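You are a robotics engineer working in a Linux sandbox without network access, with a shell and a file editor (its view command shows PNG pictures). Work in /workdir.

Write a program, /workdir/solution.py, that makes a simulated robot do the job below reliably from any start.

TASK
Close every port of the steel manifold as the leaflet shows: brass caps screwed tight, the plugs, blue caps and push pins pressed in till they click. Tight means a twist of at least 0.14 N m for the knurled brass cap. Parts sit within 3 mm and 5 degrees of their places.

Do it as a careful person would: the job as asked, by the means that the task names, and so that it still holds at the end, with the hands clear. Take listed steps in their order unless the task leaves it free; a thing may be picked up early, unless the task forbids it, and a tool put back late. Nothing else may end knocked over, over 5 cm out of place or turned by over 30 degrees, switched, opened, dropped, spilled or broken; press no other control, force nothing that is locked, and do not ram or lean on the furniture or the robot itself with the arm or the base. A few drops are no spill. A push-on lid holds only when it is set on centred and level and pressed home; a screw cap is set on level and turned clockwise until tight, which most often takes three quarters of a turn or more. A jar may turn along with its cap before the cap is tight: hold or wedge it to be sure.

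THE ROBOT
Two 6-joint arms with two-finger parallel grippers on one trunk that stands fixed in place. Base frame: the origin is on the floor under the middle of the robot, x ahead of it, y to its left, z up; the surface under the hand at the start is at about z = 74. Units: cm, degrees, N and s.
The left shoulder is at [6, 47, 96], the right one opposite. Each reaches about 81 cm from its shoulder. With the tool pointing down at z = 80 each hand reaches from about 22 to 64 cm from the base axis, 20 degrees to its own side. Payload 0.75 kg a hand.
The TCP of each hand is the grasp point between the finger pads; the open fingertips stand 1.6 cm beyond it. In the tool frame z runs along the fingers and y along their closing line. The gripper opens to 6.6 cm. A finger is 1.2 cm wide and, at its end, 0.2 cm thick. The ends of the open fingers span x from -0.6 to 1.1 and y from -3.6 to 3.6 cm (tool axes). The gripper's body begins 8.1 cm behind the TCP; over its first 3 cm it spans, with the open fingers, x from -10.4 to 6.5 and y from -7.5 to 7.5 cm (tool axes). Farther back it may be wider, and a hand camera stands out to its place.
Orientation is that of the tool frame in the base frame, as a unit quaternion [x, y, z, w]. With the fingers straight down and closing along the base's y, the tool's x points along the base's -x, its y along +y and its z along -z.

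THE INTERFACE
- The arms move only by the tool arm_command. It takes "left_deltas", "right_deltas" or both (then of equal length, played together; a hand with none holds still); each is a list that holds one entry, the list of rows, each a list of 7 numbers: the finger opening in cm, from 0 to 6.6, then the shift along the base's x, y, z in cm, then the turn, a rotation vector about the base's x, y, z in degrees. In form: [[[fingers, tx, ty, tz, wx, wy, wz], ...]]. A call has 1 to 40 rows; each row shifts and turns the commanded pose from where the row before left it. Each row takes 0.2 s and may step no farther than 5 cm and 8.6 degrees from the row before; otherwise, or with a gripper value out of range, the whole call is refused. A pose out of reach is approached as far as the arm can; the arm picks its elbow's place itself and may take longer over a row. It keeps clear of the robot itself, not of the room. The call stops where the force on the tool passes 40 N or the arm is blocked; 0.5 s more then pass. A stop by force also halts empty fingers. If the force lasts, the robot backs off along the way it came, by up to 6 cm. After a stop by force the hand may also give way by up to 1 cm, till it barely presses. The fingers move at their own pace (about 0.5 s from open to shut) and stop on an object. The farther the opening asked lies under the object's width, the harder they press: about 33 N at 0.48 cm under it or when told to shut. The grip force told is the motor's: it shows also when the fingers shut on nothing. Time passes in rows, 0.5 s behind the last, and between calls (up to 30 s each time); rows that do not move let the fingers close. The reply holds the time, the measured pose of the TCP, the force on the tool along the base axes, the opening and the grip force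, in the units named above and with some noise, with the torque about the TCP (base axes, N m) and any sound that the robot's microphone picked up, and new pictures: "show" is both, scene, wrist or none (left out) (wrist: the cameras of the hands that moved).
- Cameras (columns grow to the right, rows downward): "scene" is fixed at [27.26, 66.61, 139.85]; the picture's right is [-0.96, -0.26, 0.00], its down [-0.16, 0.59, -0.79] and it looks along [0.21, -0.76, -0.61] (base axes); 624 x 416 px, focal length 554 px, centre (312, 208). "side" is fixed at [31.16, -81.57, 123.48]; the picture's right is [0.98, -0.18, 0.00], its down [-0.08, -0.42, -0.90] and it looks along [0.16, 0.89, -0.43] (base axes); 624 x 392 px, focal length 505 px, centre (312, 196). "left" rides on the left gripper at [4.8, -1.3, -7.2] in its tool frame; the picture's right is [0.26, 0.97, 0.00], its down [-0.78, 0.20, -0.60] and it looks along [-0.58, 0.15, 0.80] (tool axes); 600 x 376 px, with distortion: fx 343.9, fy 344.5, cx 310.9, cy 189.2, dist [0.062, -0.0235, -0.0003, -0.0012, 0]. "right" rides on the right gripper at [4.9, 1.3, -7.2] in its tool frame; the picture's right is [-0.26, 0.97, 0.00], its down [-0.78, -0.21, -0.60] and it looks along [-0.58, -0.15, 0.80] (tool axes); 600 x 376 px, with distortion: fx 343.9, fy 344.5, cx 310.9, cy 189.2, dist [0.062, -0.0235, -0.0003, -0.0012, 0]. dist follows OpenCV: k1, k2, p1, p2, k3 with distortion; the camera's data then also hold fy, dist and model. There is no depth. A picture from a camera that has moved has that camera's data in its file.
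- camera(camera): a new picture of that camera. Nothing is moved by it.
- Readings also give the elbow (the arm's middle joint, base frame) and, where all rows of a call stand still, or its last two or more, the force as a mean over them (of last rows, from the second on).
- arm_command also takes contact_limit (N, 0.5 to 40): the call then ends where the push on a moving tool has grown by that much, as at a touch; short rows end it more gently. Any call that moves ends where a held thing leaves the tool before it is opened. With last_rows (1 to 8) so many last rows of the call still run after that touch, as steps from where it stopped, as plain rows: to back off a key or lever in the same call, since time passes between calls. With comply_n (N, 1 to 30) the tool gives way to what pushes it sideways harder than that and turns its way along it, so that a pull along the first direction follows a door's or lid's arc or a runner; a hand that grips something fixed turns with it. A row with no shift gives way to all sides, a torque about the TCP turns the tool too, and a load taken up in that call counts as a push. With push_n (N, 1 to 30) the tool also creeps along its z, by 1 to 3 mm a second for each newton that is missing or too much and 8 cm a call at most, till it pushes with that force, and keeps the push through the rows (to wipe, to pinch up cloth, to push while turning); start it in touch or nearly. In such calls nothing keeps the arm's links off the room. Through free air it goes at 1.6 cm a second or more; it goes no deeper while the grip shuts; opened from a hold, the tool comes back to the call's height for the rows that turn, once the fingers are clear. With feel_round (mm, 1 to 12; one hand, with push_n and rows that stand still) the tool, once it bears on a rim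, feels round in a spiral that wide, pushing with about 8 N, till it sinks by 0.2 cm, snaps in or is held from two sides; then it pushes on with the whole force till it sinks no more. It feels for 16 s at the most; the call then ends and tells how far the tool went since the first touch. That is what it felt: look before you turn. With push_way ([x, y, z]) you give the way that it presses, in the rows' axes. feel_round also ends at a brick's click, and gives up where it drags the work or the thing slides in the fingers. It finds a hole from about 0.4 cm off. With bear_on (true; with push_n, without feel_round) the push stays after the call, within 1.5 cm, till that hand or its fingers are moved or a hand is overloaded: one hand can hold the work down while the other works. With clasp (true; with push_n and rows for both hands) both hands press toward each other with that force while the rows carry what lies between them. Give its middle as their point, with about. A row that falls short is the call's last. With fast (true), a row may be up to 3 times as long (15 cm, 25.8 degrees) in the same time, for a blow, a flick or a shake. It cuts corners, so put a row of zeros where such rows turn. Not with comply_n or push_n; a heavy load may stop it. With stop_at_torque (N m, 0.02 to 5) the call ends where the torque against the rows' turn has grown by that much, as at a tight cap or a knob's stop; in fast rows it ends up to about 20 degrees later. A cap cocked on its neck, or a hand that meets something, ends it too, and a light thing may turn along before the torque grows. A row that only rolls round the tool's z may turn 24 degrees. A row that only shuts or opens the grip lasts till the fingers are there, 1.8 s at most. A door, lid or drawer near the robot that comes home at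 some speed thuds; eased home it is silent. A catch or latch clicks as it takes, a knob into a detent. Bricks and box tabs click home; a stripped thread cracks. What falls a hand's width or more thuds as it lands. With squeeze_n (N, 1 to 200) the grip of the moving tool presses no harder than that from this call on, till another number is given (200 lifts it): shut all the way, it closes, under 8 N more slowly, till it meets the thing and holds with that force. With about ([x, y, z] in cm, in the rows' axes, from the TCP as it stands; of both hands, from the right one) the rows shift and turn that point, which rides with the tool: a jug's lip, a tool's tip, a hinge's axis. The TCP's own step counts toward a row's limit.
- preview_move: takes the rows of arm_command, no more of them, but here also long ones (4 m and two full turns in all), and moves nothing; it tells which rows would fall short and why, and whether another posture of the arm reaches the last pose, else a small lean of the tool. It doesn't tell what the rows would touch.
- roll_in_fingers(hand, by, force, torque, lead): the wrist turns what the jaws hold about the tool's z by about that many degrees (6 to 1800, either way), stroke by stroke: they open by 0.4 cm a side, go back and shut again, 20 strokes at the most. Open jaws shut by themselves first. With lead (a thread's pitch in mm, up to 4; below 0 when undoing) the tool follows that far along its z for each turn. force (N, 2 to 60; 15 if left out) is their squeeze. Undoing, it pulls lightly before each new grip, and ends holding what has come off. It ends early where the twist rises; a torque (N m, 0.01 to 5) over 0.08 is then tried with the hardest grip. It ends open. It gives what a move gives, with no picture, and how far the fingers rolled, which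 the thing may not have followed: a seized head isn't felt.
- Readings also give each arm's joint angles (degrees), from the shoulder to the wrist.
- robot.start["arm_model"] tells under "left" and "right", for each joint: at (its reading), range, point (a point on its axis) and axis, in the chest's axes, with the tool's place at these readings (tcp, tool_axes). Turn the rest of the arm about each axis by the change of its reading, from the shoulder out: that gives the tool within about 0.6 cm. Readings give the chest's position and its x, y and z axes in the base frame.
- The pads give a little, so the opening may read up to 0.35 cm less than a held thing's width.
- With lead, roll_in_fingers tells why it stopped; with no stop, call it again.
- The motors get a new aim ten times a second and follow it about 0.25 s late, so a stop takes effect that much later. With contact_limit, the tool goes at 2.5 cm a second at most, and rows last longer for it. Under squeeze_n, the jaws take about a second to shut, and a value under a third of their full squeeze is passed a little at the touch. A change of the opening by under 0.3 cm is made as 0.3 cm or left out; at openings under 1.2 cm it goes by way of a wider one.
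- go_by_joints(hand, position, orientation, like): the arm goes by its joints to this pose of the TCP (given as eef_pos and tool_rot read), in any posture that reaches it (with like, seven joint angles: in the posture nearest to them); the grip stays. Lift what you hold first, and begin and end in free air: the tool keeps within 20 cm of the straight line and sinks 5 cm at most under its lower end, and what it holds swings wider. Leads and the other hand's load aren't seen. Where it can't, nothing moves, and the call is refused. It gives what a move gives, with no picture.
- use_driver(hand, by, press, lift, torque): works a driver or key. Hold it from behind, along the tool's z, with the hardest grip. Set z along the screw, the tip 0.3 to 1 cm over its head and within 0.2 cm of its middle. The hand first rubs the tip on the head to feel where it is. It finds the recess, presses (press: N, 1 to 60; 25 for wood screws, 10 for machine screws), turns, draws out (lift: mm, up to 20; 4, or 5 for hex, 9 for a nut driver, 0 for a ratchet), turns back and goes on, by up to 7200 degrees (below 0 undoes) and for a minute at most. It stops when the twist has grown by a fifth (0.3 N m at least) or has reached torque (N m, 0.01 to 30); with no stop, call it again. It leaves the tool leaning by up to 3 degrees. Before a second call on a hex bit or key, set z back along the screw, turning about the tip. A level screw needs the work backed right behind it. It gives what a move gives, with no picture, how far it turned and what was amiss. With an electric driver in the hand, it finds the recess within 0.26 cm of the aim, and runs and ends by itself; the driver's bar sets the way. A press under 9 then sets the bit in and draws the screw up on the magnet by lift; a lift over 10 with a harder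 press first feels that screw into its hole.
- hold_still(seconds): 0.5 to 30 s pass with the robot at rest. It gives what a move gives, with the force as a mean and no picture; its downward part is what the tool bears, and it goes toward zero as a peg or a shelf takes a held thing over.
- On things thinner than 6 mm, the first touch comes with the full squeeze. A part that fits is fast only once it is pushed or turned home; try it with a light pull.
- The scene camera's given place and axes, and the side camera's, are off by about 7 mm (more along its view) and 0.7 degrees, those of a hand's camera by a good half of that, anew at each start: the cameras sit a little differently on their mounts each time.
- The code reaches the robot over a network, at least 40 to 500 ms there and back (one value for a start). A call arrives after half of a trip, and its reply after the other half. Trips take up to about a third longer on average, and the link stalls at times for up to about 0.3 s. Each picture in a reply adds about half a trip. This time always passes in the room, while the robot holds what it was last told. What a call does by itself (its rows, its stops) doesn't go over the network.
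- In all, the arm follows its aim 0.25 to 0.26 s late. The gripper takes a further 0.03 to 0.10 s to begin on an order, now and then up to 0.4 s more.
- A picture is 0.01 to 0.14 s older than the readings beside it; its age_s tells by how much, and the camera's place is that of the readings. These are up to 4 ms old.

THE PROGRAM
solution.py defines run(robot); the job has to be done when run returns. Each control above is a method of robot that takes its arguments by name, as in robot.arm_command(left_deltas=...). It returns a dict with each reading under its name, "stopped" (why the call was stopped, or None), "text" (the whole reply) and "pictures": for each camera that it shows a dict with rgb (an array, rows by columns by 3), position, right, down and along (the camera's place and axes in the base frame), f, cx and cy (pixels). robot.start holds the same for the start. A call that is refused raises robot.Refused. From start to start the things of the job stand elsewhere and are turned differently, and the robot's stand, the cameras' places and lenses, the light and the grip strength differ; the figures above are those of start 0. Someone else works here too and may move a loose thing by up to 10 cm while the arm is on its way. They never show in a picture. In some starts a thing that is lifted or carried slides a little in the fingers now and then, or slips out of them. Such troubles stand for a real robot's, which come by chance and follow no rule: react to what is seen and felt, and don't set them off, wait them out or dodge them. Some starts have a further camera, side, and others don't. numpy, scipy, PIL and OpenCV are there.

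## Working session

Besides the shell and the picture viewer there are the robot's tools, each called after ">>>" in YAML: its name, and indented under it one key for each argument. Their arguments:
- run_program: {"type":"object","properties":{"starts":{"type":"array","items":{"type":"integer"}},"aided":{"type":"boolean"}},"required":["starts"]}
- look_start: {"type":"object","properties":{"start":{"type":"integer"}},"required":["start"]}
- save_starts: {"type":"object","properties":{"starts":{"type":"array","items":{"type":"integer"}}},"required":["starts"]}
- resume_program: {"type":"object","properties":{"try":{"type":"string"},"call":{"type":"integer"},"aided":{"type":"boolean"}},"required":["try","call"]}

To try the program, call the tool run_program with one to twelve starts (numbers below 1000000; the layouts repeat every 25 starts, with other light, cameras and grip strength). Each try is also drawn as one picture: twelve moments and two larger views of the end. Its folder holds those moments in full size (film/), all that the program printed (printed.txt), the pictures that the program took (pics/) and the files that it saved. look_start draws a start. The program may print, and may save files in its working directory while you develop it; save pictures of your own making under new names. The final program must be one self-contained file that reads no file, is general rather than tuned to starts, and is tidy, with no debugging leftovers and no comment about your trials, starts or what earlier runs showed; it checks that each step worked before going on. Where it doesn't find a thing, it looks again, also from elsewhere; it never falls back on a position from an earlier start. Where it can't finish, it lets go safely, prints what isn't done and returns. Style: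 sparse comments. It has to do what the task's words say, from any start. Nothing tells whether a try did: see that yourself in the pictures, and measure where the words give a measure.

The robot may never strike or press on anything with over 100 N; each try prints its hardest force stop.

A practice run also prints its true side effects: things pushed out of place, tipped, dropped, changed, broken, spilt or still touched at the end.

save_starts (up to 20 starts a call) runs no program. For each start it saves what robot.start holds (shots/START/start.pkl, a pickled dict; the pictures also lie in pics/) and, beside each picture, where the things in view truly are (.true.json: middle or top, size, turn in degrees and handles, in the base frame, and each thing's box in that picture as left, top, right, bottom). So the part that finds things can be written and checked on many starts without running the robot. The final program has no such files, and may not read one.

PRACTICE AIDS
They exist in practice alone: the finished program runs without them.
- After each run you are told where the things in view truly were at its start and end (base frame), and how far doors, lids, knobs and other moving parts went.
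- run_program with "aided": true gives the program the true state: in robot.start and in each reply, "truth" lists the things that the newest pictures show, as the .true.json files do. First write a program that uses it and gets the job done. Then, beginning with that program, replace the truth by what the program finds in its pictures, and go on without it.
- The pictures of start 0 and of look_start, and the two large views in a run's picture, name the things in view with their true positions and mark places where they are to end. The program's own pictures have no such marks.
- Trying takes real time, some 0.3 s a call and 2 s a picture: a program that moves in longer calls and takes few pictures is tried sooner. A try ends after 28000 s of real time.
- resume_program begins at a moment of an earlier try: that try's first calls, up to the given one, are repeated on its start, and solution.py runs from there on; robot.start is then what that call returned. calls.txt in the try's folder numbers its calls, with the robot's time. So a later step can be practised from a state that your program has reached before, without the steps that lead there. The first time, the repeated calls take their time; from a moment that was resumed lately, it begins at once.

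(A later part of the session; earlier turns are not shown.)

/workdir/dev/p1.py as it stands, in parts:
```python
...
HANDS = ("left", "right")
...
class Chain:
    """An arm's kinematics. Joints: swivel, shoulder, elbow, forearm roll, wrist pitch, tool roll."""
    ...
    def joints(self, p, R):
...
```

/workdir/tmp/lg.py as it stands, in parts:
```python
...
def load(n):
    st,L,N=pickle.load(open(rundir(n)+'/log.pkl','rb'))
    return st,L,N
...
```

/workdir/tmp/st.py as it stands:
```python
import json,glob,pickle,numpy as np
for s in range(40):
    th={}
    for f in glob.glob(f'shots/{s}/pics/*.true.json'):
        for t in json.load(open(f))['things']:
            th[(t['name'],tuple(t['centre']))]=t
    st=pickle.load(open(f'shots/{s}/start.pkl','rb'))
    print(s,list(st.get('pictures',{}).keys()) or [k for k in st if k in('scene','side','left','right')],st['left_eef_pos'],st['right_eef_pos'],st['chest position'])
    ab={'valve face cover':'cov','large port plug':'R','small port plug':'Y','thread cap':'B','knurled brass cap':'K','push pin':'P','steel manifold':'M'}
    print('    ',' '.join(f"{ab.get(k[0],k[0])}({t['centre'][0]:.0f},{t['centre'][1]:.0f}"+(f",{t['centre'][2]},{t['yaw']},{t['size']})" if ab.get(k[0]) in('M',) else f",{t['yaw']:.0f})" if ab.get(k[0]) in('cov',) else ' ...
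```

```bash
cd /workdir/tmp; cat > q.py <<'E'
from tr import *
st,L,N=load(14)
for h in HANDS: print(h,st['arm_model'][h]['range'])
for i in list(range(45,136,6)):
    r=L[i-2][3];R=Rotation.from_quat(r['left_tool_rot']).as_matrix();r2=L[i-1][3];print(i,round(np.dot(r['left_torque'],R[:,2]),2),round(np.dot(r2['left_torque'],R[:,2]),2),end=' | ')
print()
st,L,N=load(10)
for i in (5,8,11,22,25,60,96,99):
    r=L[i][3]
    for h in HANDS:
        if h+'_deltas' in L[i][2]:
            ch=Chain(st['arm_model'][h],st['chest position']);print(h,r[h+'_joint angles'],ch.joints(np.array(r[h+'_eef_pos']),Rotation.from_quat(r[h+'_tool_rot']).as_matrix()))
print([k for l in L for k in l[3] if 'heard' in k][:1],[l[3].get('heard') for l in L if 'heard' in l[3]])
E
python3 q.py; cd ..; python3 tmp/st.py | grep -v "^[0-9]" | head -25 | sed 's/ *K([^)]*)//g; s/M([^)]*)//' | cut -c1-170
```

```text
left [[-175.0, 175.0], [-104.0, 70.0], [0.0, 0.0], [2.0, 178.0], [-175.0, 175.0], [-105.0, 126.0], [-175.0, 175.0]]
right [[-175.0, 175.0], [-104.0, 70.0], [0.0, 0.0], [2.0, 178.0], [-175.0, 175.0], [-105.0, 126.0], [-175.0, 175.0]]
45 -0.07 -0.09 | 51 -0.01 0.01 | 57 -0.11 -0.12 | 63 -0.02 0.01 | 69 -0.07 -0.13 | 75 -0.06 -0.05 | 81 -0.1 -0.05 | 87 -0.07 -0.11 | 93 0.01 -0.03 | 99 -0.06 -0.05 | 105 -0.31 -0.23 | 111 0.26 0.18 | 117 -0.27 -0.24 | 123 -0.27 -0.27 | 129 -0.25 -0.24 | 135 -0.27 -0.25 | 
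left [47.9, 52.6, 0.0, 41.3, -8.4, 72.4, 21.3] [-47.88  52.47  41.52   8.36  72.25 -21.43]
left [43.6, 49.5, 0.0, 57.3, -3.2, 48.4, -1.2] [-43.56  49.55  57.22   3.19  48.42   1.15]
left [43.7, 57.0, 0.0, 48.2, -3.2, 30.2, -1.1] [-43.72  56.92  48.45   3.23  29.95   0.9 ]
right [44.2, 53.1, 0.0, 49.8, -1.1, 52.2, 0.3] [44.17 53.03 49.99 -1.07 52.03  0.34]
right [44.1, 61.8, 0.0, 38.3, -1.5, 35.5, 0.7] [44.1  61.9  38.07 -1.39 35.65  0.59]
right [46.5, 52.1, 0.0, 60.2, -1.6, 33.2, 0.8] [46.47 52.02 60.32 -1.48 33.    0.66]
right [23.6, 30.3, 0.0, 121.6, -2.8, -9.0, 1.8] [  23.62   30.34  121.59  177.67    9.03 -178.44]
right [23.6, 30.7, 0.0, 121.7, 0.0, -9.4, -0.4] [  23.59   30.71  121.72 -179.88    9.45  179.61]
['heard'] ['snap', 'snap', 'snap']
 R(69,-20) R(69,-9) P(67,28) P(68,24) Y(55,-17) Y(58,-33) Y(60,-24)  B(42,-13) B(49,-29) cov(59,24,-94)
 R(64,-27) R(72,-17) P(67,8) P(67,12) push pin holder(67,10) Y(51,-22) Y(56,-31) Y(57,-26)  B(42,-12) B(48,-28) cov(51,23,-104)
 R(62,-28) R(68,-19) P(64,28) P(64,23) Y(47,-30) Y(56,-15) Y(68,-13)  B(49,-14) B(61,-20) cov(54,19,-97)
 R(64,-27) R(66,-19) P(65,25) P(66,29) push pin holder(66,27) Y(43,-12) Y(58,-22) Y(58,-16)  B(43,-6) B(46,-19) cov(52,23,-89)
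 R(66,-27) R(67,-18) P(63,20) P(65,24) push pin holder(64,22) Y(45,-10) Y(46,-22) Y(52,-18)  B(38,-23) B(40,-18) cov(56,20,-101)
 R(63,-29) R(63,-14) P(72,26) P(72,22) Y(43,-25) Y(54,-17) Y(55,-31)  B(45,-9) B(50,-30) cov(56,25,-88)
 R(66,-16) R(68,-25) P(64,17) P(64,21) push pin holder(64,19) Y(50,-17) Y(57,-19) Y(68,-30)  B(36,-16) B(37,-8) cov(55,21,-72)
 R(63,-21) R(65,-15) P(68,21) P(68,26) push pin holder(68,23) Y(43,-7) Y(49,-21) Y(55,-23)  B(45,-16) B(46,-28) cov(59,27,-88)
 R(65,-30) R(66,-12) P(70,20) P(71,25) push pin holder(70,23) Y(47,-20) Y(55,-16) Y(57,-27)  B(38,-20) B(46,-12) cov(50,26,-122)
 R(62,-20) R(74,-22) P(65,21) P(65,26) Y(44,-26) Y(46,-11) Y(49,-23)  B(41,-12) B(62,-25) cov(55,21,-124)
 R(62,-28) R(69,-27) P(65,19) P(66,15) push pin holder(66,17) Y(55,-42) Y(64,-38) Y(69,-17)  B(38,-25) B(47,-31) cov(53,12,-54)
 R(66,-6) R(74,-24) P(64,24) P(65,28) push pin holder(65,26) Y(46,-8) Y(50,-20) Y(60,-22)  B(36,-13) B(62,-30) cov(51,20,-114)
 R(61,-24) R(64,-16) P(66,24) P(69,20) Y(46,-22) Y(52,-22) Y(66,-28)  B(43,-13) B(49,-28) cov(57,19,-105)
 R(62,-28) R(66,-17) P(67,23) P(68,27) Y(54,-30) Y(57,-18) Y(60,-23)  B(43,-14) B(48,-23) cov(58,26,-78)
 R(62,-20) R(64,-30) P(67,28) P(67,24) Y(53,-21) Y(55,-28) Y(61,-14)  B(41,-22) B(41,-6) cov(52,25,-103)
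 R(65,-22) R(68,-17) P(67,17) P(67,21) Y(43,-11) Y(56,-18) Y(61,-34)  B(47,-19) B(49,-30) cov(57,19,-64)
 R(63,-16) R(68,-18) P(63,27) P(65,23) Y(46,-20) Y(59,-24) Y(62,-32)  B(40,-24) B(52,-14) cov(54,25,-59)
 R(63,-18) R(64,-24) P(64,18) P(64,22) Y(49,-14) Y(57,-18) Y(61,-33)  B(38,-16) B(49,-23) cov(56,27,-100)
 R(68,-24) R(69,-10) P(68,23) P(69,28) Y(53,-18) Y(58,-18) Y(68,-16)  B(38,-25) B(43,-19) cov(55,23,-115)
 R(63,-20) R(70,-20) P(66,17) P(67,21) push pin holder(67,19) Y(51,-19) Y(56,-25) Y(57,-33)  B(40,-18) B(45,-23) cov(55,19,-113)
 R(64,-16) R(64,-23) P(66,22) P(68,27) push pin holder(67,25) Y(49,-30) Y(53,-24) Y(56,-15)  B(47,-8) B(52,-18) cov(56,22,-120)
 R(63,-19) R(72,-27) P(64,25) P(65,30) push pin holder(65,27) Y(45,-12) Y(46,-19) Y(51,-26)  B(36,-15) B(52,-16) cov(55,22,-87)
 R(63,-15) R(72,-22) P(64,30) P(64,26) Y(52,-15) Y(53,-30) Y(58,-16)  B(40,-16) B(49,-24) cov(52,20,-105)
 R(64,-16) R(64,-26) P(64,25) P(65,29) push pin holder(64,27) Y(50,-15) Y(58,-24) Y(64,-20)  B(41,-17) B(48,-22) cov(57,23,-83)
 R(64,-16) R(66,-22) P(66,21) P(66,25) push pin holder(66,23) Y(47,-17) Y(50,-23) Y(52,-19)  B(35,-11) B(41,-12) cov(52,26,-66)
```

```bash
cd /workdir; ls dev tmp runs; cat dev/mk; cat dev/p1.py
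```

```text
dev:
base.py
cal.py
cam.py
e1.py
e2.py
e3.py
e4.py
e5.py
e6.py
e7.py
e8.py
hook.py
k2_.py
k_.py
kin.py
kin2.py
mk
p1.py
p2.py
p3.py
t1.py
x.py

runs:
003_start0
004_start0
005_start0
006_start0
007_start0
008_start0
009_start1
009_start10
009_start11
009_start18
009_start2
009_start3
009_start4
009_start5
010_start0
011_start3
012_start3
013_start0
014_start0

tmp:
a.png
b.png
ba.pkl
ba.py
c.py
cov.py
dt.py
dt2.py
f.py
fg.py
fg2.py
j.py
k.py
k2.py
lg.py
m.py
o.py
prof.py
q.py
rp.py
st.py
sv.py
tr.py
tr2.py
z.py
#!/bin/bash
cd /workdir/dev; cat "$@" hook.py > ../solution.py
"""Closes every port of the steel manifold, in the order of its leaflet.

Units are cm, degrees and N. The hand cameras are tied to the fingers by the fingers' outline
and to the room by the manifold's edges; a Kalman filter learns from these how far each arm
truly is from its readings.
"""
import cv2
import numpy as np
from scipy.spatial import ConvexHull
from scipy.spatial.transform import Rotation

UP = np.array([0.0, 0.0, 1.0])
HANDS = ("left", "right")


class Trouble(Exception):
    """A step did not work."""


# ---------------------------------------------------------------- geometry

def vec(*values):
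    return np.array(values, float)


def norm(v):
    return float(np.linalg.norm(v))


def unit(v):
    return v / np.maximum(np.linalg.norm(v, axis=-1, keepdims=True), 1e-9)


def wrap(angle, period=360.0):
    return (angle + period / 2) % period - period / 2


def turn(v):
    return cv2.Rodrigues(np.radians(np.asarray(v, float)))[0]


def turn_of(R):
    return Rotation.from_matrix(R).as_rotvec(degrees=True)


def rx(a):
    return turn((a, 0, 0))


def ry(a):
    return turn((0, a, 0))


def rz(a):
    return turn((0, 0, a))


def heading(v):
    return float(np.degrees(np.arctan2(v[1], v[0])))


def lean(way, tilt, roll=0.0):
    """Fingers down, leaning by tilt toward the heading way, closing line rolled off the level."""
    return rz(way) @ rx(roll) @ ry(-tilt) @ np.diag([-1.0, 1.0, -1.0])


def slope(f, x, step=1e-3):
    base = f(x)
    return base, np.stack([(f(x + step * e) - base) / step for e in np.eye(len(x))], -1)


def segment(a, b, count, ends=(0.0, 1.0)):
    a, b = np.asarray(a, float), np.asarray(b, float)
    s = ends[0] + (ends[1] - ends[0]) * (np.arange(count) + 0.5) / count
    return a + s[:, None] * (b - a), np.tile(unit(b - a), (count, 1))


def circle(centre, radius, count):
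    a = np.arange(count) * 2 * np.pi / count
    return (np.asarray(centre, float) + radius * np.c_[np.cos(a), np.sin(a), 0 * a],
            np.c_[-np.sin(a), np.cos(a), 0 * a])


def edge_set(pieces):
    """Joins (points, tangents, sign) pieces; the sign tells which side is brighter, 0 either."""
    return (np.concatenate([p[0] for p in pieces]), np.concatenate([p[1] for p in pieces]),
            np.concatenate([np.full(len(p[0]), p[2]) for p in pieces]))


def corners(xs, ys, zs):
    return np.array([(x, y, z) for x in xs for y in ys for z in zs], float)


def lathe(*rings):
    """The corners of a round convex body, from (height, radius) pairs."""
    return np.concatenate([circle((0, 0, z), radius, 36)[0] for z, radius in rings])


# ---------------------------------------------------------------- the things

# The manifold's frame: origin in the middle of its top, x toward the leaflet.
HALF_DEPTH, HALF_LENGTH, THICKNESS = 6.25, 12.0, 4.5
PLATE = vec(3.0, 0.0, 0.39)


def manifold_edges():
    pieces = []

    def outline(points, sign):
        for a, b in zip(points, points[1:] + points[:1]):
            pieces.append((*segment(a, b, int(norm(np.subtract(a, b)) / 0.4)), sign))

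    def level(x, depth, length, z):
        return [(x - depth, -length, z), (x + depth, -length, z), (x + depth, length, z), (x - depth, length, z)]

    outline(level(0, 6.254, 12.0, 0), 1)
    outline(level(PLATE[0], 1.993, 3.09, PLATE[2]), 0)
    outline([(-6.27, 7.515, -3.11), (-6.27, -7.515, -3.11), (-6.27, -7.515, -1.495), (-6.27, 7.515, -1.495)], 1)
    for y in (-3.6, 0.0, 3.6):
        pieces.append((*circle((-3.2, y, 0), 0.816, 20), 0))
    for side in (-1, 1):
        pieces.append((*circle((3.005, side * 9.805, 0), 1.26, 28), 0))
        pieces.append((*circle((2.98, side * 2.2, PLATE[2]), 0.398, 12), -1))
    return edge_set(pieces)


MANIFOLD_EDGES = manifold_edges()


class Kind:
    """A kind of part: convex bodies about its foot, the colour mix that shows it, and its grip."""

    def __init__(self, name, bodies, tint, width, low):
        self.name, self.bodies, self.tint = name, bodies, np.array(tint, np.float32)
        self.width, self.low = width, low
        points = np.concatenate(bodies)
        self.height = points[:, 2].max()
        self.radius = np.linalg.norm(points[:, :2], axis=1).max()


def plug(base, flange, knob):
    return [lathe((0, base - 0.15), (0.15, base), (1.1, base)), lathe((1.1, flange), (1.32, flange)),
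            lathe((1.32, knob), (2.49, knob), (2.56, knob - 0.07))]


BRASS = Kind("brass cap", [lathe((0, 1.23), (1.67, 1.23), (1.82, 1.08))], (1, 0, -1), 2.46, 0.45)
BLUE = Kind("blue cap", [lathe((0, 1.19), (1.6, 1.19), (1.7, 1.09))], (0, -1, 1), 2.38, 0.45)
RED = Kind("red plug", plug(1.165, 1.55, 0.75), (1, -1, 0), 1.5, 1.5)
YELLOW = Kind("yellow plug", plug(0.71, 1.095, 0.58), (1, 0, -1), 1.16, 1.5)
PIN = Kind("push pin", [lathe((0, 0.7), (1.04, 0.7), (1.12, 0.62))], (0, 0, 1), 1.4, 0.25)
COVER = Kind("cover", [corners((-2.35, 2.35), (-3.45, 3.45), (0, 1.4))], (0, -1, 0), 4.7, 0.35)
HOLDER = Kind("pin holder", [corners((-2, 2), (-4.5, 4.5), (0, 2.6))], (1, 0, -1), 4.0, 1.0)


# ---------------------------------------------------------------- the gripper

def finger_edges(width):
    pieces = []
    for side in (-1, 1):
        def at(x, out, z):
            return x, side * (width / 2 + out), z
        pieces += [(*segment(at(1.511, 1.817, -2), at(0.797, 0.338, 1.5), 24, (0, 0.95)), -side),
                   (*segment(at(0.75, -0.005, 1.754), at(-0.218, -0.005, 1.74), 8, (0.12, 0.85)), -side),
                   (*segment(at(-0.218, -0.005, 1.74), at(-1.93, 0.47, -3), 30, (0.03, 1)), -side)]
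    return edge_set(pieces)


def finger_hulls(width):
    hulls = []
    for side in (-1, 1):
        def block(xs, outs, z):
            return corners(xs, [side * (width / 2 + out) for out in outs], [z])
        root = block((-2.0, 1.8), (0.35, 2.35), -3.2)
        hulls += [np.r_[block((-0.22, 0.75), (0, 0.24), 1.75), root],
                  np.r_[root, block((-2.5, 2.9), (0.2, 3.0), -3.7), block((-2.5, 3.0), (0.2, 3.4), -6.0)]]
    return hulls


def camera_mount(hand):
    side = 1 if hand == "right" else -1
    along = unit(vec(-0.5765, -side * 0.1525, 0.8027))
    right = vec(-side * 0.256, 0.9667, 0)
    right = unit(right - right @ along * along)
    return vec(4.82, side * 1.28, -7.25), np.array([right, np.cross(along, right), along]).T


class Chain:
    """An arm's kinematics. Joints: swivel, shoulder, elbow, forearm roll, wrist pitch, tool roll."""

    CRANK = 11.23
    FLANGE = np.array([[0.0, 0, 1], [0, 1, 0], [-1, 0, 0]])

    def __init__(self, model, chest):
        points = np.array(model["point"], float)
        self.shoulder = points[1] + np.round(chest, 1)
        self.upper, self.fore = norm(points[3] - points[1]), norm(points[5] - points[3])
        self.hand = norm(model["tcp"] - points[5])

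    def frames(self, q):
        swivel = rz(q[0])
        elbow = self.shoulder + self.upper * (swivel @ ry(q[1] + self.CRANK - 90))[:, 0]
        fore = swivel @ ry(q[1] + q[2] - 90)
        wrist = elbow + self.fore * fore[:, 0]
        hand = fore @ rx(q[3]) @ ry(q[4])
        axes = np.array([UP, swivel[:, 1], swivel[:, 1], fore[:, 0], hand[:, 1], hand[:, 0]])
        pivots = np.array([self.shoulder, self.shoulder, elbow, wrist, wrist, wrist])
        return wrist + self.hand * hand[:, 0], hand @ rx(q[5]) @ self.FLANGE, axes, pivots

    def pose(self, q):
        return self.frames(q)[:2]

    def levers(self, q):
        """Each joint's torque (N m) for a newton along each axis at the TCP."""
        p, _, axes, pivots = self.frames(q)
        return np.cross(axes, p - pivots) / 100

    def wrist_distance(self, p, R):
        return norm(p - self.hand * R[:, 2] - self.shoulder)

    def joints(self, p, R):
        w = p - self.hand * R[:, 2] - self.shoulder
        a, b = self.upper, self.fore
        d = min(norm(w), a + b - 1e-6)
        rise = np.degrees(np.arctan2(w[2], norm(w[:2])) + np.arccos((a * a + d * d - b * b) / (2 * a * d)))
        bend = np.degrees(np.arccos((d * d - a * a - b * b) / (2 * a * b)))
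        fore = rz(heading(w)) @ ry(bend - rise)
        z = fore.T @ R[:, 2]
        twist, pitch = np.degrees(np.arctan2(z[1], -z[2])), np.degrees(np.arccos(np.clip(z[0], -1, 1)))
        y = (fore @ rx(twist) @ ry(pitch)).T @ R[:, 1]
        return vec(heading(w), 90 - rise - self.CRANK, bend + self.CRANK, twist, pitch,
                   np.degrees(np.arctan2(y[2], y[1])))

    def way_to(self, p):
        return heading(np.asarray(p)[:2] - self.shoulder[:2])
```

```bash
cd /workdir; cat dev/p2.py
```

```text
# ---------------------------------------------------------------- pictures

def sample(image, uv):
    uv = np.asarray(uv, np.float32)
    flat = uv.reshape(-1, uv.shape[-2], 2)
    out = cv2.remap(image, flat[..., 0], flat[..., 1], cv2.INTER_LINEAR, borderMode=cv2.BORDER_REPLICATE)
    return out.reshape(uv.shape[:-1] + image.shape[2:])


class View:
    """A picture with its lens and its camera's pose (t, R) in the room."""

    def __init__(self, picture):
        self.rgb = np.asarray(picture["rgb"], np.float32)
        self.grey = cv2.cvtColor(self.rgb, cv2.COLOR_RGB2GRAY)
        self.size = vec(*self.grey.shape[::-1])
        self.focal = vec(picture["f"], picture.get("fy", picture["f"]))
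        self.centre = vec(picture["cx"], picture["cy"])
        self.dist = np.array(picture.get("dist", np.zeros(5)), float)
        self.t = np.array(picture["position"], float)
        self.R = np.array([picture["right"], picture["down"], picture["along"]], float).T
        self.hidden = np.zeros(self.grey.shape, bool)
        self.screens = []

    def pixels(self, c):
        depth = np.maximum(c[..., 2], 0.05)
        x, y = c[..., 0] / depth, c[..., 1] / depth
        k1, k2, p1, p2, k3 = self.dist
        r = np.minimum(x * x + y * y, 2.0)
        gain = 1 + r * (k1 + r * (k2 + r * k3))
        xx, yy, xy = np.minimum(x * x, 2), np.minimum(y * y, 2), np.clip(x * y, -1, 1)
        return np.stack([x * gain + 2 * p1 * xy + p2 * (r + 2 * xx),
                         y * gain + p1 * (r + 2 * yy) + 2 * p2 * xy], -1) * self.focal + self.centre

    def local(self, points):
        return (np.asarray(points, float) - self.t) @ self.R

    def project(self, points):
        return self.pixels(self.local(points))

    def on_level(self, uv, z):
        ideal = (np.asarray(uv, float).reshape(-1, 1, 2) - self.centre) / self.focal
        ideal = cv2.undistortPoints(ideal, np.eye(3), self.dist).reshape(-1, 2)
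        rays = np.c_[ideal, np.ones(len(ideal))] @ self.R.T
        return self.t + rays * ((z - self.t[2]) / np.minimum(rays[:, 2], -1e-3))[:, None]

    def shows(self, uv, border=3):
        return np.all((uv >= border) & (uv <= self.size - 1 - border), -1)

    def screen(self, corners):
        """Notes a convex body (camera frame) that hides what lies behind it."""
        self.screens.append(ConvexHull(corners).equations)

    def sees(self, points, margin=0.07):
        """Which points (camera frame) are in the picture and behind no screen."""
        clear = self.shows(self.pixels(points)) & (points[:, 2] > 1.5)
        for planes in self.screens:
            rate = points @ planes[:, :3].T
            cut = (margin - planes[:, 3]) / np.where(np.abs(rate) < 1e-9, 1e-9, rate)
            enter = np.where(rate < 0, cut, 0).max(1)
            clear &= enter >= np.where(rate >= 0, cut, 1).min(1).clip(max=1)
        return clear

    def silhouette(self, hulls, grow=0):
        """The mask of convex bodies given by their corners in the camera's frame."""
        mask = np.zeros(self.grey.shape, np.uint8)
        for hull in hulls:
            if hull[:, 2].max() > 0.5:
                uv = np.clip(self.pixels(hull), -8000, 8000) * 8
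                cv2.fillConvexPoly(mask, cv2.convexHull(np.rint(uv).astype(np.int32)), 1, cv2.LINE_8, 3)
        return cv2.dilate(mask, np.ones((2 * grow + 1,) * 2, np.uint8)) > 0


def normals(view, points, tangents):
    uv = view.pixels(points)
    along = unit(view.pixels(points + 0.01 * tangents) - uv)
    return uv, along, np.c_[along[:, 1], -along[:, 0]]


def find_edges(view, image, points, tangents, sign, reach, least):
    """Looks across each model edge for the nearest strong step in the image."""
    uv, along, across = normals(view, points, tangents)
    s = np.arange(-reach - 1, reach + 1.01, 0.5)
    line = uv[:, None] + s[None, :, None] * across[:, None]
    profile = sum(sample(image, line + k * along[:, None]) for k in (-1, 0, 1)) / 3
    step = profile[:, 2:] - profile[:, :-2]
    step = np.where(sign[:, None] == 0, np.abs(step), step * sign[:, None])
    s, rows = s[1:-1], np.arange(len(uv))
    k = np.argmax((step * np.exp(-0.5 * (s / reach) ** 2))[:, 1:-1], 1) + 1
    a, b, c = step[rows, k - 1], step[rows, k], step[rows, k + 1]
    shift = s[k] + 0.5 * np.clip(0.5 * (a - c) / np.minimum(a - 2 * b + c, -1e-6), -1, 1)
    visible = view.sees(points)
    return visible, visible & (b > least) & (b >= a) & (b >= c), uv + across * shift[:, None], across


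class Fit:
    """Fits an outline to a picture.

    outline(x) gives the edges in the thing's frame, place(x) that frame's (t, R) in the camera's.
    x has a prior of zero with the given covariance.
    """

    NOISE = 0.7

    def __init__(self, view, image, outline, place, covariance, reaches, start=None, least=5.0):
        prior = np.linalg.inv(covariance)
        x = np.zeros(len(prior)) if start is None else np.array(start, float)
        self.covariance, self.hits, self.share = covariance, 0, 0.0
        for reach in reaches:
            points, tangents, sign = outline(x)
            if not len(points):
                break
            t, R = place(x)
            visible, found, uv, across = find_edges(view, image, t + points @ R.T, tangents @ R.T, sign, reach, least)

            def misses(y):
                t, R = place(y)
                return np.sum((view.pixels(t + points[found] @ R.T) - uv[found]) * across[found], 1)

            scale = max(0.6, reach / 4)
            miss, J = slope(misses, x)
            move = np.zeros(len(x))
            for k in range(8):
                weight = 1 / (1 + ((miss + J @ move) / (scale * (3 if k < 2 else 1))) ** 2) / self.NOISE ** 2
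                information = prior + J.T @ (J * weight[:, None])
                move = -np.linalg.solve(information, prior @ x + J.T @ (weight * miss))
            x = x + move
            self.covariance = np.linalg.inv(information)
            self.hits = int(np.sum(np.abs(misses(x)) < 1.0))
            self.share = self.hits / max(int(visible.sum()), 1)
        self.x = x


def outline_of(view, bodies, t, R, spacing=3.0):
    """The edges of convex bodies that bound their joint silhouette, given their pose in the camera."""
    rims = []
    for body in bodies:
        uv = view.pixels(t + body @ R.T).astype(np.float32)
        order = cv2.convexHull(uv, returnPoints=False)[:, 0]
        order = np.r_[order, order[0]]
        rims.append((body[order], uv[order]))
    pieces = []
    for points, uv in rims:
        run = np.r_[0, np.cumsum(np.linalg.norm(np.diff(uv, axis=0), axis=1))]
        s = np.arange(0.5, run[-1], max(spacing, run[-1] / 150))
        k = np.searchsorted(run, s) - 1
        part = ((s - run[k]) / (run[k + 1] - run[k]))[:, None]
        free = np.array([all(other is uv or cv2.pointPolygonTest(other, at, True) < -1.5 for _, other in rims)
                         for at in (uv[k] + part * (uv[k + 1] - uv[k])).tolist()], bool)
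        sides = points[k + 1] - points[k]
        pieces.append(((points[k] + part * sides)[free], unit(sides)[free], -1))
    return edge_set(pieces)


class Part:
    """A part and its pose (t, R)."""

    def __init__(self, kind, t, R=np.eye(3)):
        self.kind, self.t, self.R = kind, np.array(t, float), R

    def bodies(self):
        return [self.t + body @ self.R.T for body in self.kind.bodies]

    def within(self, t, R):
        return Part(self.kind, R.T @ (self.t - t), R.T @ self.R)

    def carried(self, t, R):
        return Part(self.kind, t + R @ self.t, R @ self.R)

    def fitted(self, view, shift, twist, reaches, axes=np.eye(3)):
        """The part as the picture shows it; shift and twist are its leeway along the given axes."""
        middle = self.kind.height / 2 * UP

        def moved(x):
            R = turn(axes @ x[3:]) @ self.R
            return Part(self.kind, self.t + axes @ x[:3] + (self.R - R) @ middle, R)

        def place(x):
            part = moved(x).within(view.t, view.R)
            return part.t, part.R

        fit = Fit(view, view.rgb @ self.kind.tint, lambda x: outline_of(view, self.kind.bodies, *place(x)), place,
                  np.diag(np.r_[shift, twist] ** 2), reaches)
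        return moved(fit.x), fit


def greenness(rgb):
    return 3 * (rgb[..., 1] - (rgb[..., 0] + rgb[..., 2]) / 2) / (rgb.sum(-1) + 30)


def steel_map(view):
    """+1 for bare bright grey, -1 for the green mat, else 0."""
    rgb = cv2.GaussianBlur(view.rgb, (0, 0), 1.0)
    green, bright = greenness(rgb), rgb.max(-1)
    greenish = (green > 0.1) & (rgb[..., 1] >= bright)
    if greenish.mean() < 0.01:
        return np.zeros_like(green)
    mat = greenish & (green > 0.45 * np.median(green[greenish]))
    steel = ~mat & (bright > 0.8 * np.median(bright[mat])) & (rgb.min(-1) > 0.72 * bright)
    return (steel.astype(np.float32) - mat) * ~view.hidden


def search_manifold(views, centre, span, yaws, scales=(1.0,), cell=0.25):
    """The best (score, middle, yaw, scale) for a grey slab on the mat, seen from above."""
    axis = np.arange(-span - 16, span + 16, cell)
    grid = centre + np.stack(np.meshgrid(axis, axis, [0.0], indexing="ij"), -1)[:, :, 0]
    plan = np.zeros(grid.shape[:2], np.float32)
    for view in views:
        uv = view.project(grid)
        plan += sample(steel_map(view), uv) * (view.shows(uv, 0) & (view.local(grid)[..., 2] > 1)) / len(views)
    near = np.arange(-16, 16.01, cell)
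    patch = np.stack(np.meshgrid(near, near, [0.0], indexing="ij"), -1)[:, :, 0]
    best = (-np.inf,)
    for yaw in yaws:
        for scale in scales:
            local = np.abs(patch @ rz(yaw)) / scale
            out = np.maximum(local[..., 0] - HALF_DEPTH, local[..., 1] - HALF_LENGTH)
            inner, rim, ring = out < 0, (out < 0) & (out > -1.2), (out >= 0) & (out < 1.2)
            mould = 0.2 * inner / inner.sum() + 0.35 * rim / rim.sum() - 0.45 * ring / ring.sum()
            score = cv2.matchTemplate(plan, mould.astype(np.float32), cv2.TM_CCORR)
            i, j = np.unravel_index(np.argmax(score), score.shape)
            if score[i, j] > best[0]:
                best = (float(score[i, j]), grid[i + len(near) // 2, j + len(near) // 2], float(yaw), scale)
    return best


# ---------------------------------------------------------------- calibration

class Calibration:
    """Kalman filter over the manifold's pose and each arm's errors."""

    # Per arm: joint offsets, sag, base shift and turn, tool shift and turn, what is left over.
    SPREAD = np.r_[[1.0, 1.0, 1.0, 2.5, 2.0, 2.5], [0.4] * 3, [0.25] * 3, [0.3] * 3, [0.12] * 3, [0.3] * 3,
                   [0.03] * 3, [0.08] * 3]
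    LEFT_OVER = slice(21, 27)

    def __init__(self):
        size = len(self.SPREAD)
        self.part = {hand: slice(4 + k * size, 4 + (k + 1) * size) for k, hand in enumerate(HANDS)}
        self.x = np.zeros(4 + 2 * size)
        self.P = np.diag(np.r_[3.0, 3.0, 0.3, 5.0, self.SPREAD, self.SPREAD] ** 2)

    def manifold(self, x=None):
        x = self.x if x is None else x
        return x[:3], rz(x[3])

    def tool(self, arm, q, x=None):
        """Where the tool truly is at the joint readings q."""
        e = (self.x if x is None else x)[self.part[arm.hand]]
        load = arm.chain.levers(q)[:, 2]
        p, R = arm.chain.pose(q + e[:6] + vec(0, e[6] / 0.6, e[7] / 0.35, 0, e[8] / 0.2, 0) * load)
        base = turn(e[12:15])
        p, R = arm.chain.shoulder + base @ (p - arm.chain.shoulder) + e[9:12], base @ R
        return p + R @ e[15:18] + e[21:24], turn(e[24:27]) @ R @ turn(e[18:21])

    def seen_from(self, arm, x):
        """The manifold's pose in the hand camera's frame."""
        (p, R), (t, M) = self.tool(arm, arm.q, x), self.manifold(x)
        camera = R @ arm.mount[1]
        return camera.T @ (t - p - R @ arm.mount[0]), camera.T @ M

    def forget(self, hand, distance):
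        keep = np.exp(-distance / 12.0)
        rows = np.arange(len(self.x))[self.part[hand]][self.LEFT_OVER]
        self.x[rows] *= keep
        self.P[rows] *= keep
        self.P[:, rows] *= keep
        self.P[rows, rows] += (1 - keep ** 2) * self.SPREAD[self.LEFT_OVER] ** 2

    def loosen_manifold(self, shift):
        self.P[[0, 1, 3], [0, 1, 3]] += vec(shift, shift, 4 * shift) ** 2

    def observe(self, arm, view, reaches, guess=None, least_hits=30):
        """Fits the manifold in a hand camera's picture and learns from it."""
        t0, R0 = self.seen_from(arm, self.x)

        def place(z):
            return t0 + R0 @ z[:3], R0 @ turn(z[3:])

        def expected(x):
            t, R = self.seen_from(arm, x)
            return np.r_[R0.T @ (t - t0), turn_of(R0.T @ R)]

        H = slope(expected, self.x)[1]
        S = H @ self.P @ H.T
        fit = Fit(view, view.grey, lambda z: MANIFOLD_EDGES, place, S, reaches, guess)
        if fit.hits < least_hits or fit.share < 0.5:
            return False
        gain = self.P @ H.T @ np.linalg.inv(S)
        for _ in range(3):
            self.x = self.x + gain @ (fit.x - expected(self.x))
        self.P = self.P - gain @ (S - fit.covariance) @ gain.T
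        self.P = (self.P + self.P.T) / 2
        return True


# ---------------------------------------------------------------- an arm

class Arm:
    """One arm, moved by its true pose, with its joints' friction allowed for."""

    SLACK = vec(0.25, 0.9, 0.42, 0.05, 0.05, 0.2)
    STIFFNESS = vec(1.8, 4.0, 3.55, 0.6, 1.4, 0.35)

    def __init__(self, robot, hand, calibration):
        self.robot, self.hand, self.calibration = robot, hand, calibration
        self.chain = Chain(robot.start["arm_model"][hand], robot.start["chest position"])
        self.mount = camera_mount(hand)
        self.opening = 6.6
        self.sounds = ""
        self.q = None
        self.read(robot.start)
        self.aim = self.q - self.sag(self.q)

    def read(self, reply):
        name = self.hand + "_"
        R = Rotation.from_quat(reply[name + "tool_rot"]).as_matrix()
        p = np.array(reply[name + "eef_pos"], float)
        if self.q is not None:
            before = self.chain.pose(self.q)
            self.calibration.forget(self.hand, norm(p - before[0]) + 0.2 * norm(turn_of(R @ before[1].T)) + 0.1)
        self.q = self.chain.joints(p, R)
        self.width = reply[name + "grip_width"]
        self.force = np.array(reply.get(name + "mean force", reply[name + "wrist_force"]), float)
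        self.torque = np.array(reply[name + "torque"], float)
        self.stopped = reply.get("stopped")
        self.sounds += "".join(line for line in reply["text"].splitlines() if line.startswith("heard"))
        self.reply = reply

    def sag(self, q):
        return -vec(0, 1.85, 1.9, 0, 1.3, 0) * self.chain.levers(q)[:, 2]

    def pose(self):
        return self.calibration.tool(self, self.q)

    def joints_for(self, p, R):
        read_p, read_R = np.array(p, float), R
        for _ in range(4):
            q = self.chain.joints(read_p, read_R)
            (own_p, own_R), (true_p, true_R) = self.chain.pose(q), self.calibration.tool(self, q)
            read_p, read_R = own_p + p - true_p, R @ true_R.T @ own_R
        return self.chain.joints(read_p, read_R)

    def send(self, aims, still=1, **options):
        """Runs the joint aims as rows."""
        rows, (p, R) = [], self.chain.pose(self.aim)
        for aim in aims:
            next_p, next_R = self.chain.pose(aim)
            shift, twist = next_p - p, turn_of(next_R @ R.T)
            count = int(max(norm(shift) / 4.8, norm(twist) / 8.3)) + 1
            rows += [[self.opening, *(shift / count), *(twist / count)]] * count
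            p, R, self.aim = next_p, next_R, np.array(aim)
        rows += [[self.opening] + [0.0] * 6] * still
        rows = [[float(value) for value in row] for row in rows]
        while rows:
            now, rows = rows[:40], rows[40:]
            self.read(self.robot.arm_command(**{self.hand + "_deltas": [now]}, **options))
            if self.stopped:
                self.aim = self.q - self.sag(self.q)
                return False
        return True

    def follow(self, poses, load=None, still=1, **options):
        """Goes through true poses; load is the force that the tool is to put on what it touches."""
        start = q = self.q
        play = np.clip(self.aim + self.sag(q) - q, -self.SLACK, self.SLACK)
        aims, run = [], np.zeros(6)
        for p, R in poses:
            next_q = self.joints_for(p, R)
            step, q = next_q - q, next_q
            play = np.clip(play + 6 * step, -self.SLACK, self.SLACK)
            run = np.where(run * step > 0, run + step, step)
            push = 0 if load is None else self.chain.levers(q) @ load / self.STIFFNESS
            aims.append(q - self.sag(q) + play + push)
        done = self.send(aims, still, **options)
        if done and load is None:
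            rest = self.q - self.sag(self.q)
            dragged = (np.abs(run) > 0.3) & (np.abs(self.q - start) > 0.3)
            self.aim = np.where(dragged, rest + self.SLACK * np.sign(run),
                                np.clip(self.aim, rest - self.SLACK, rest + self.SLACK))
        return done

    def path(self, goals, step=3.0):
        poses, (p, R) = [], self.pose()
        for next_p, next_R in goals:
            twist = turn_of(next_R @ R.T)
            count = int(max(norm(next_p - p) / step, norm(twist) / (2.3 * step))) + 1
            poses += [(p + (next_p - p) * k / count, turn(twist * k / count) @ R) for k in range(1, count + 1)]
            p, R = next_p, next_R
        return poses

    def move(self, *goals, step=3.0, **options):
        if not self.follow(self.path(goals, step), **options):
            raise Trouble(f"the {self.hand} arm was stopped: {self.stopped}")

    def above(self, p, R, height):
        """A pose on a slanted way down to (p, R), along which no joint turns round."""
        side = rz(self.chain.way_to(p))[:, 1]
        return p + height * (UP + 0.2 * side), turn(-1.5 * height * side) @ R

    def sink(self, p, R, heights):
        for height in heights:
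            self.move(self.above(p, R, height), step=1.0, still=2)

    def grip(self, opening, **options):
        self.opening = opening
        self.send([], still=3, **options)

    def look(self):
        """A fresh picture of the hand camera, with the fingers masked."""
        self.send([], still=1, show="wrist")
        view = View(self.reply["pictures"][self.hand])
        t, R = self.mount
        fingers = [(hull - t) @ R for hull in finger_hulls(self.width)]
        view.hidden = view.silhouette(fingers, 4)
        for hull in fingers:
            view.screen(hull)
        self.locate(view)
        return view

    def locate(self, view):
        p, R = self.pose()
        view.t, view.R = p + R @ self.mount[0], R @ self.mount[1]

    def find_mount(self):
        """Finds the camera's true place on the gripper from the open fingers' outline."""
        view = self.look()
        view.screens = []
        t0, R0 = camera_mount(self.hand)
        edges = points, tangents, sign = finger_edges(self.width)
        across = normals(view, (points - t0) @ R0, tangents @ R0)[2] * sign[:, None]
        axis = np.arange(-1.0, 1.01, 0.09)
        shifts = np.stack(np.meshgrid(axis, axis, 1.4 * axis), -1).reshape(-1, 3)
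        uv = view.pixels((points[None] - t0 - shifts[:, None]) @ R0)
        image = cv2.GaussianBlur(np.log(view.rgb[..., 1] + 20), (0, 0), 1.5)
        contrast = sample(image, uv + 3 * across) - sample(image, uv - 3 * across)
        start = np.r_[shifts[np.argmax(np.clip(contrast, -0.5, 0.5).sum(1))], 0, 0, 0]

        def place(x):
            R = R0 @ turn(x[3:])
            return -R.T @ (t0 + x[:3]), R.T

        fit = Fit(view, np.ascontiguousarray(view.rgb[..., 1]), lambda x: edges, place,
                  np.diag(vec(0.3, 0.3, 0.45, 0.3, 0.3, 0.3) ** 2), (8, 5, 3, 2, 2), start)
        if fit.share > 0.7:
            self.mount = t0 + fit.x[:3], R0 @ turn(fit.x[3:])
        return fit.share > 0.7
```

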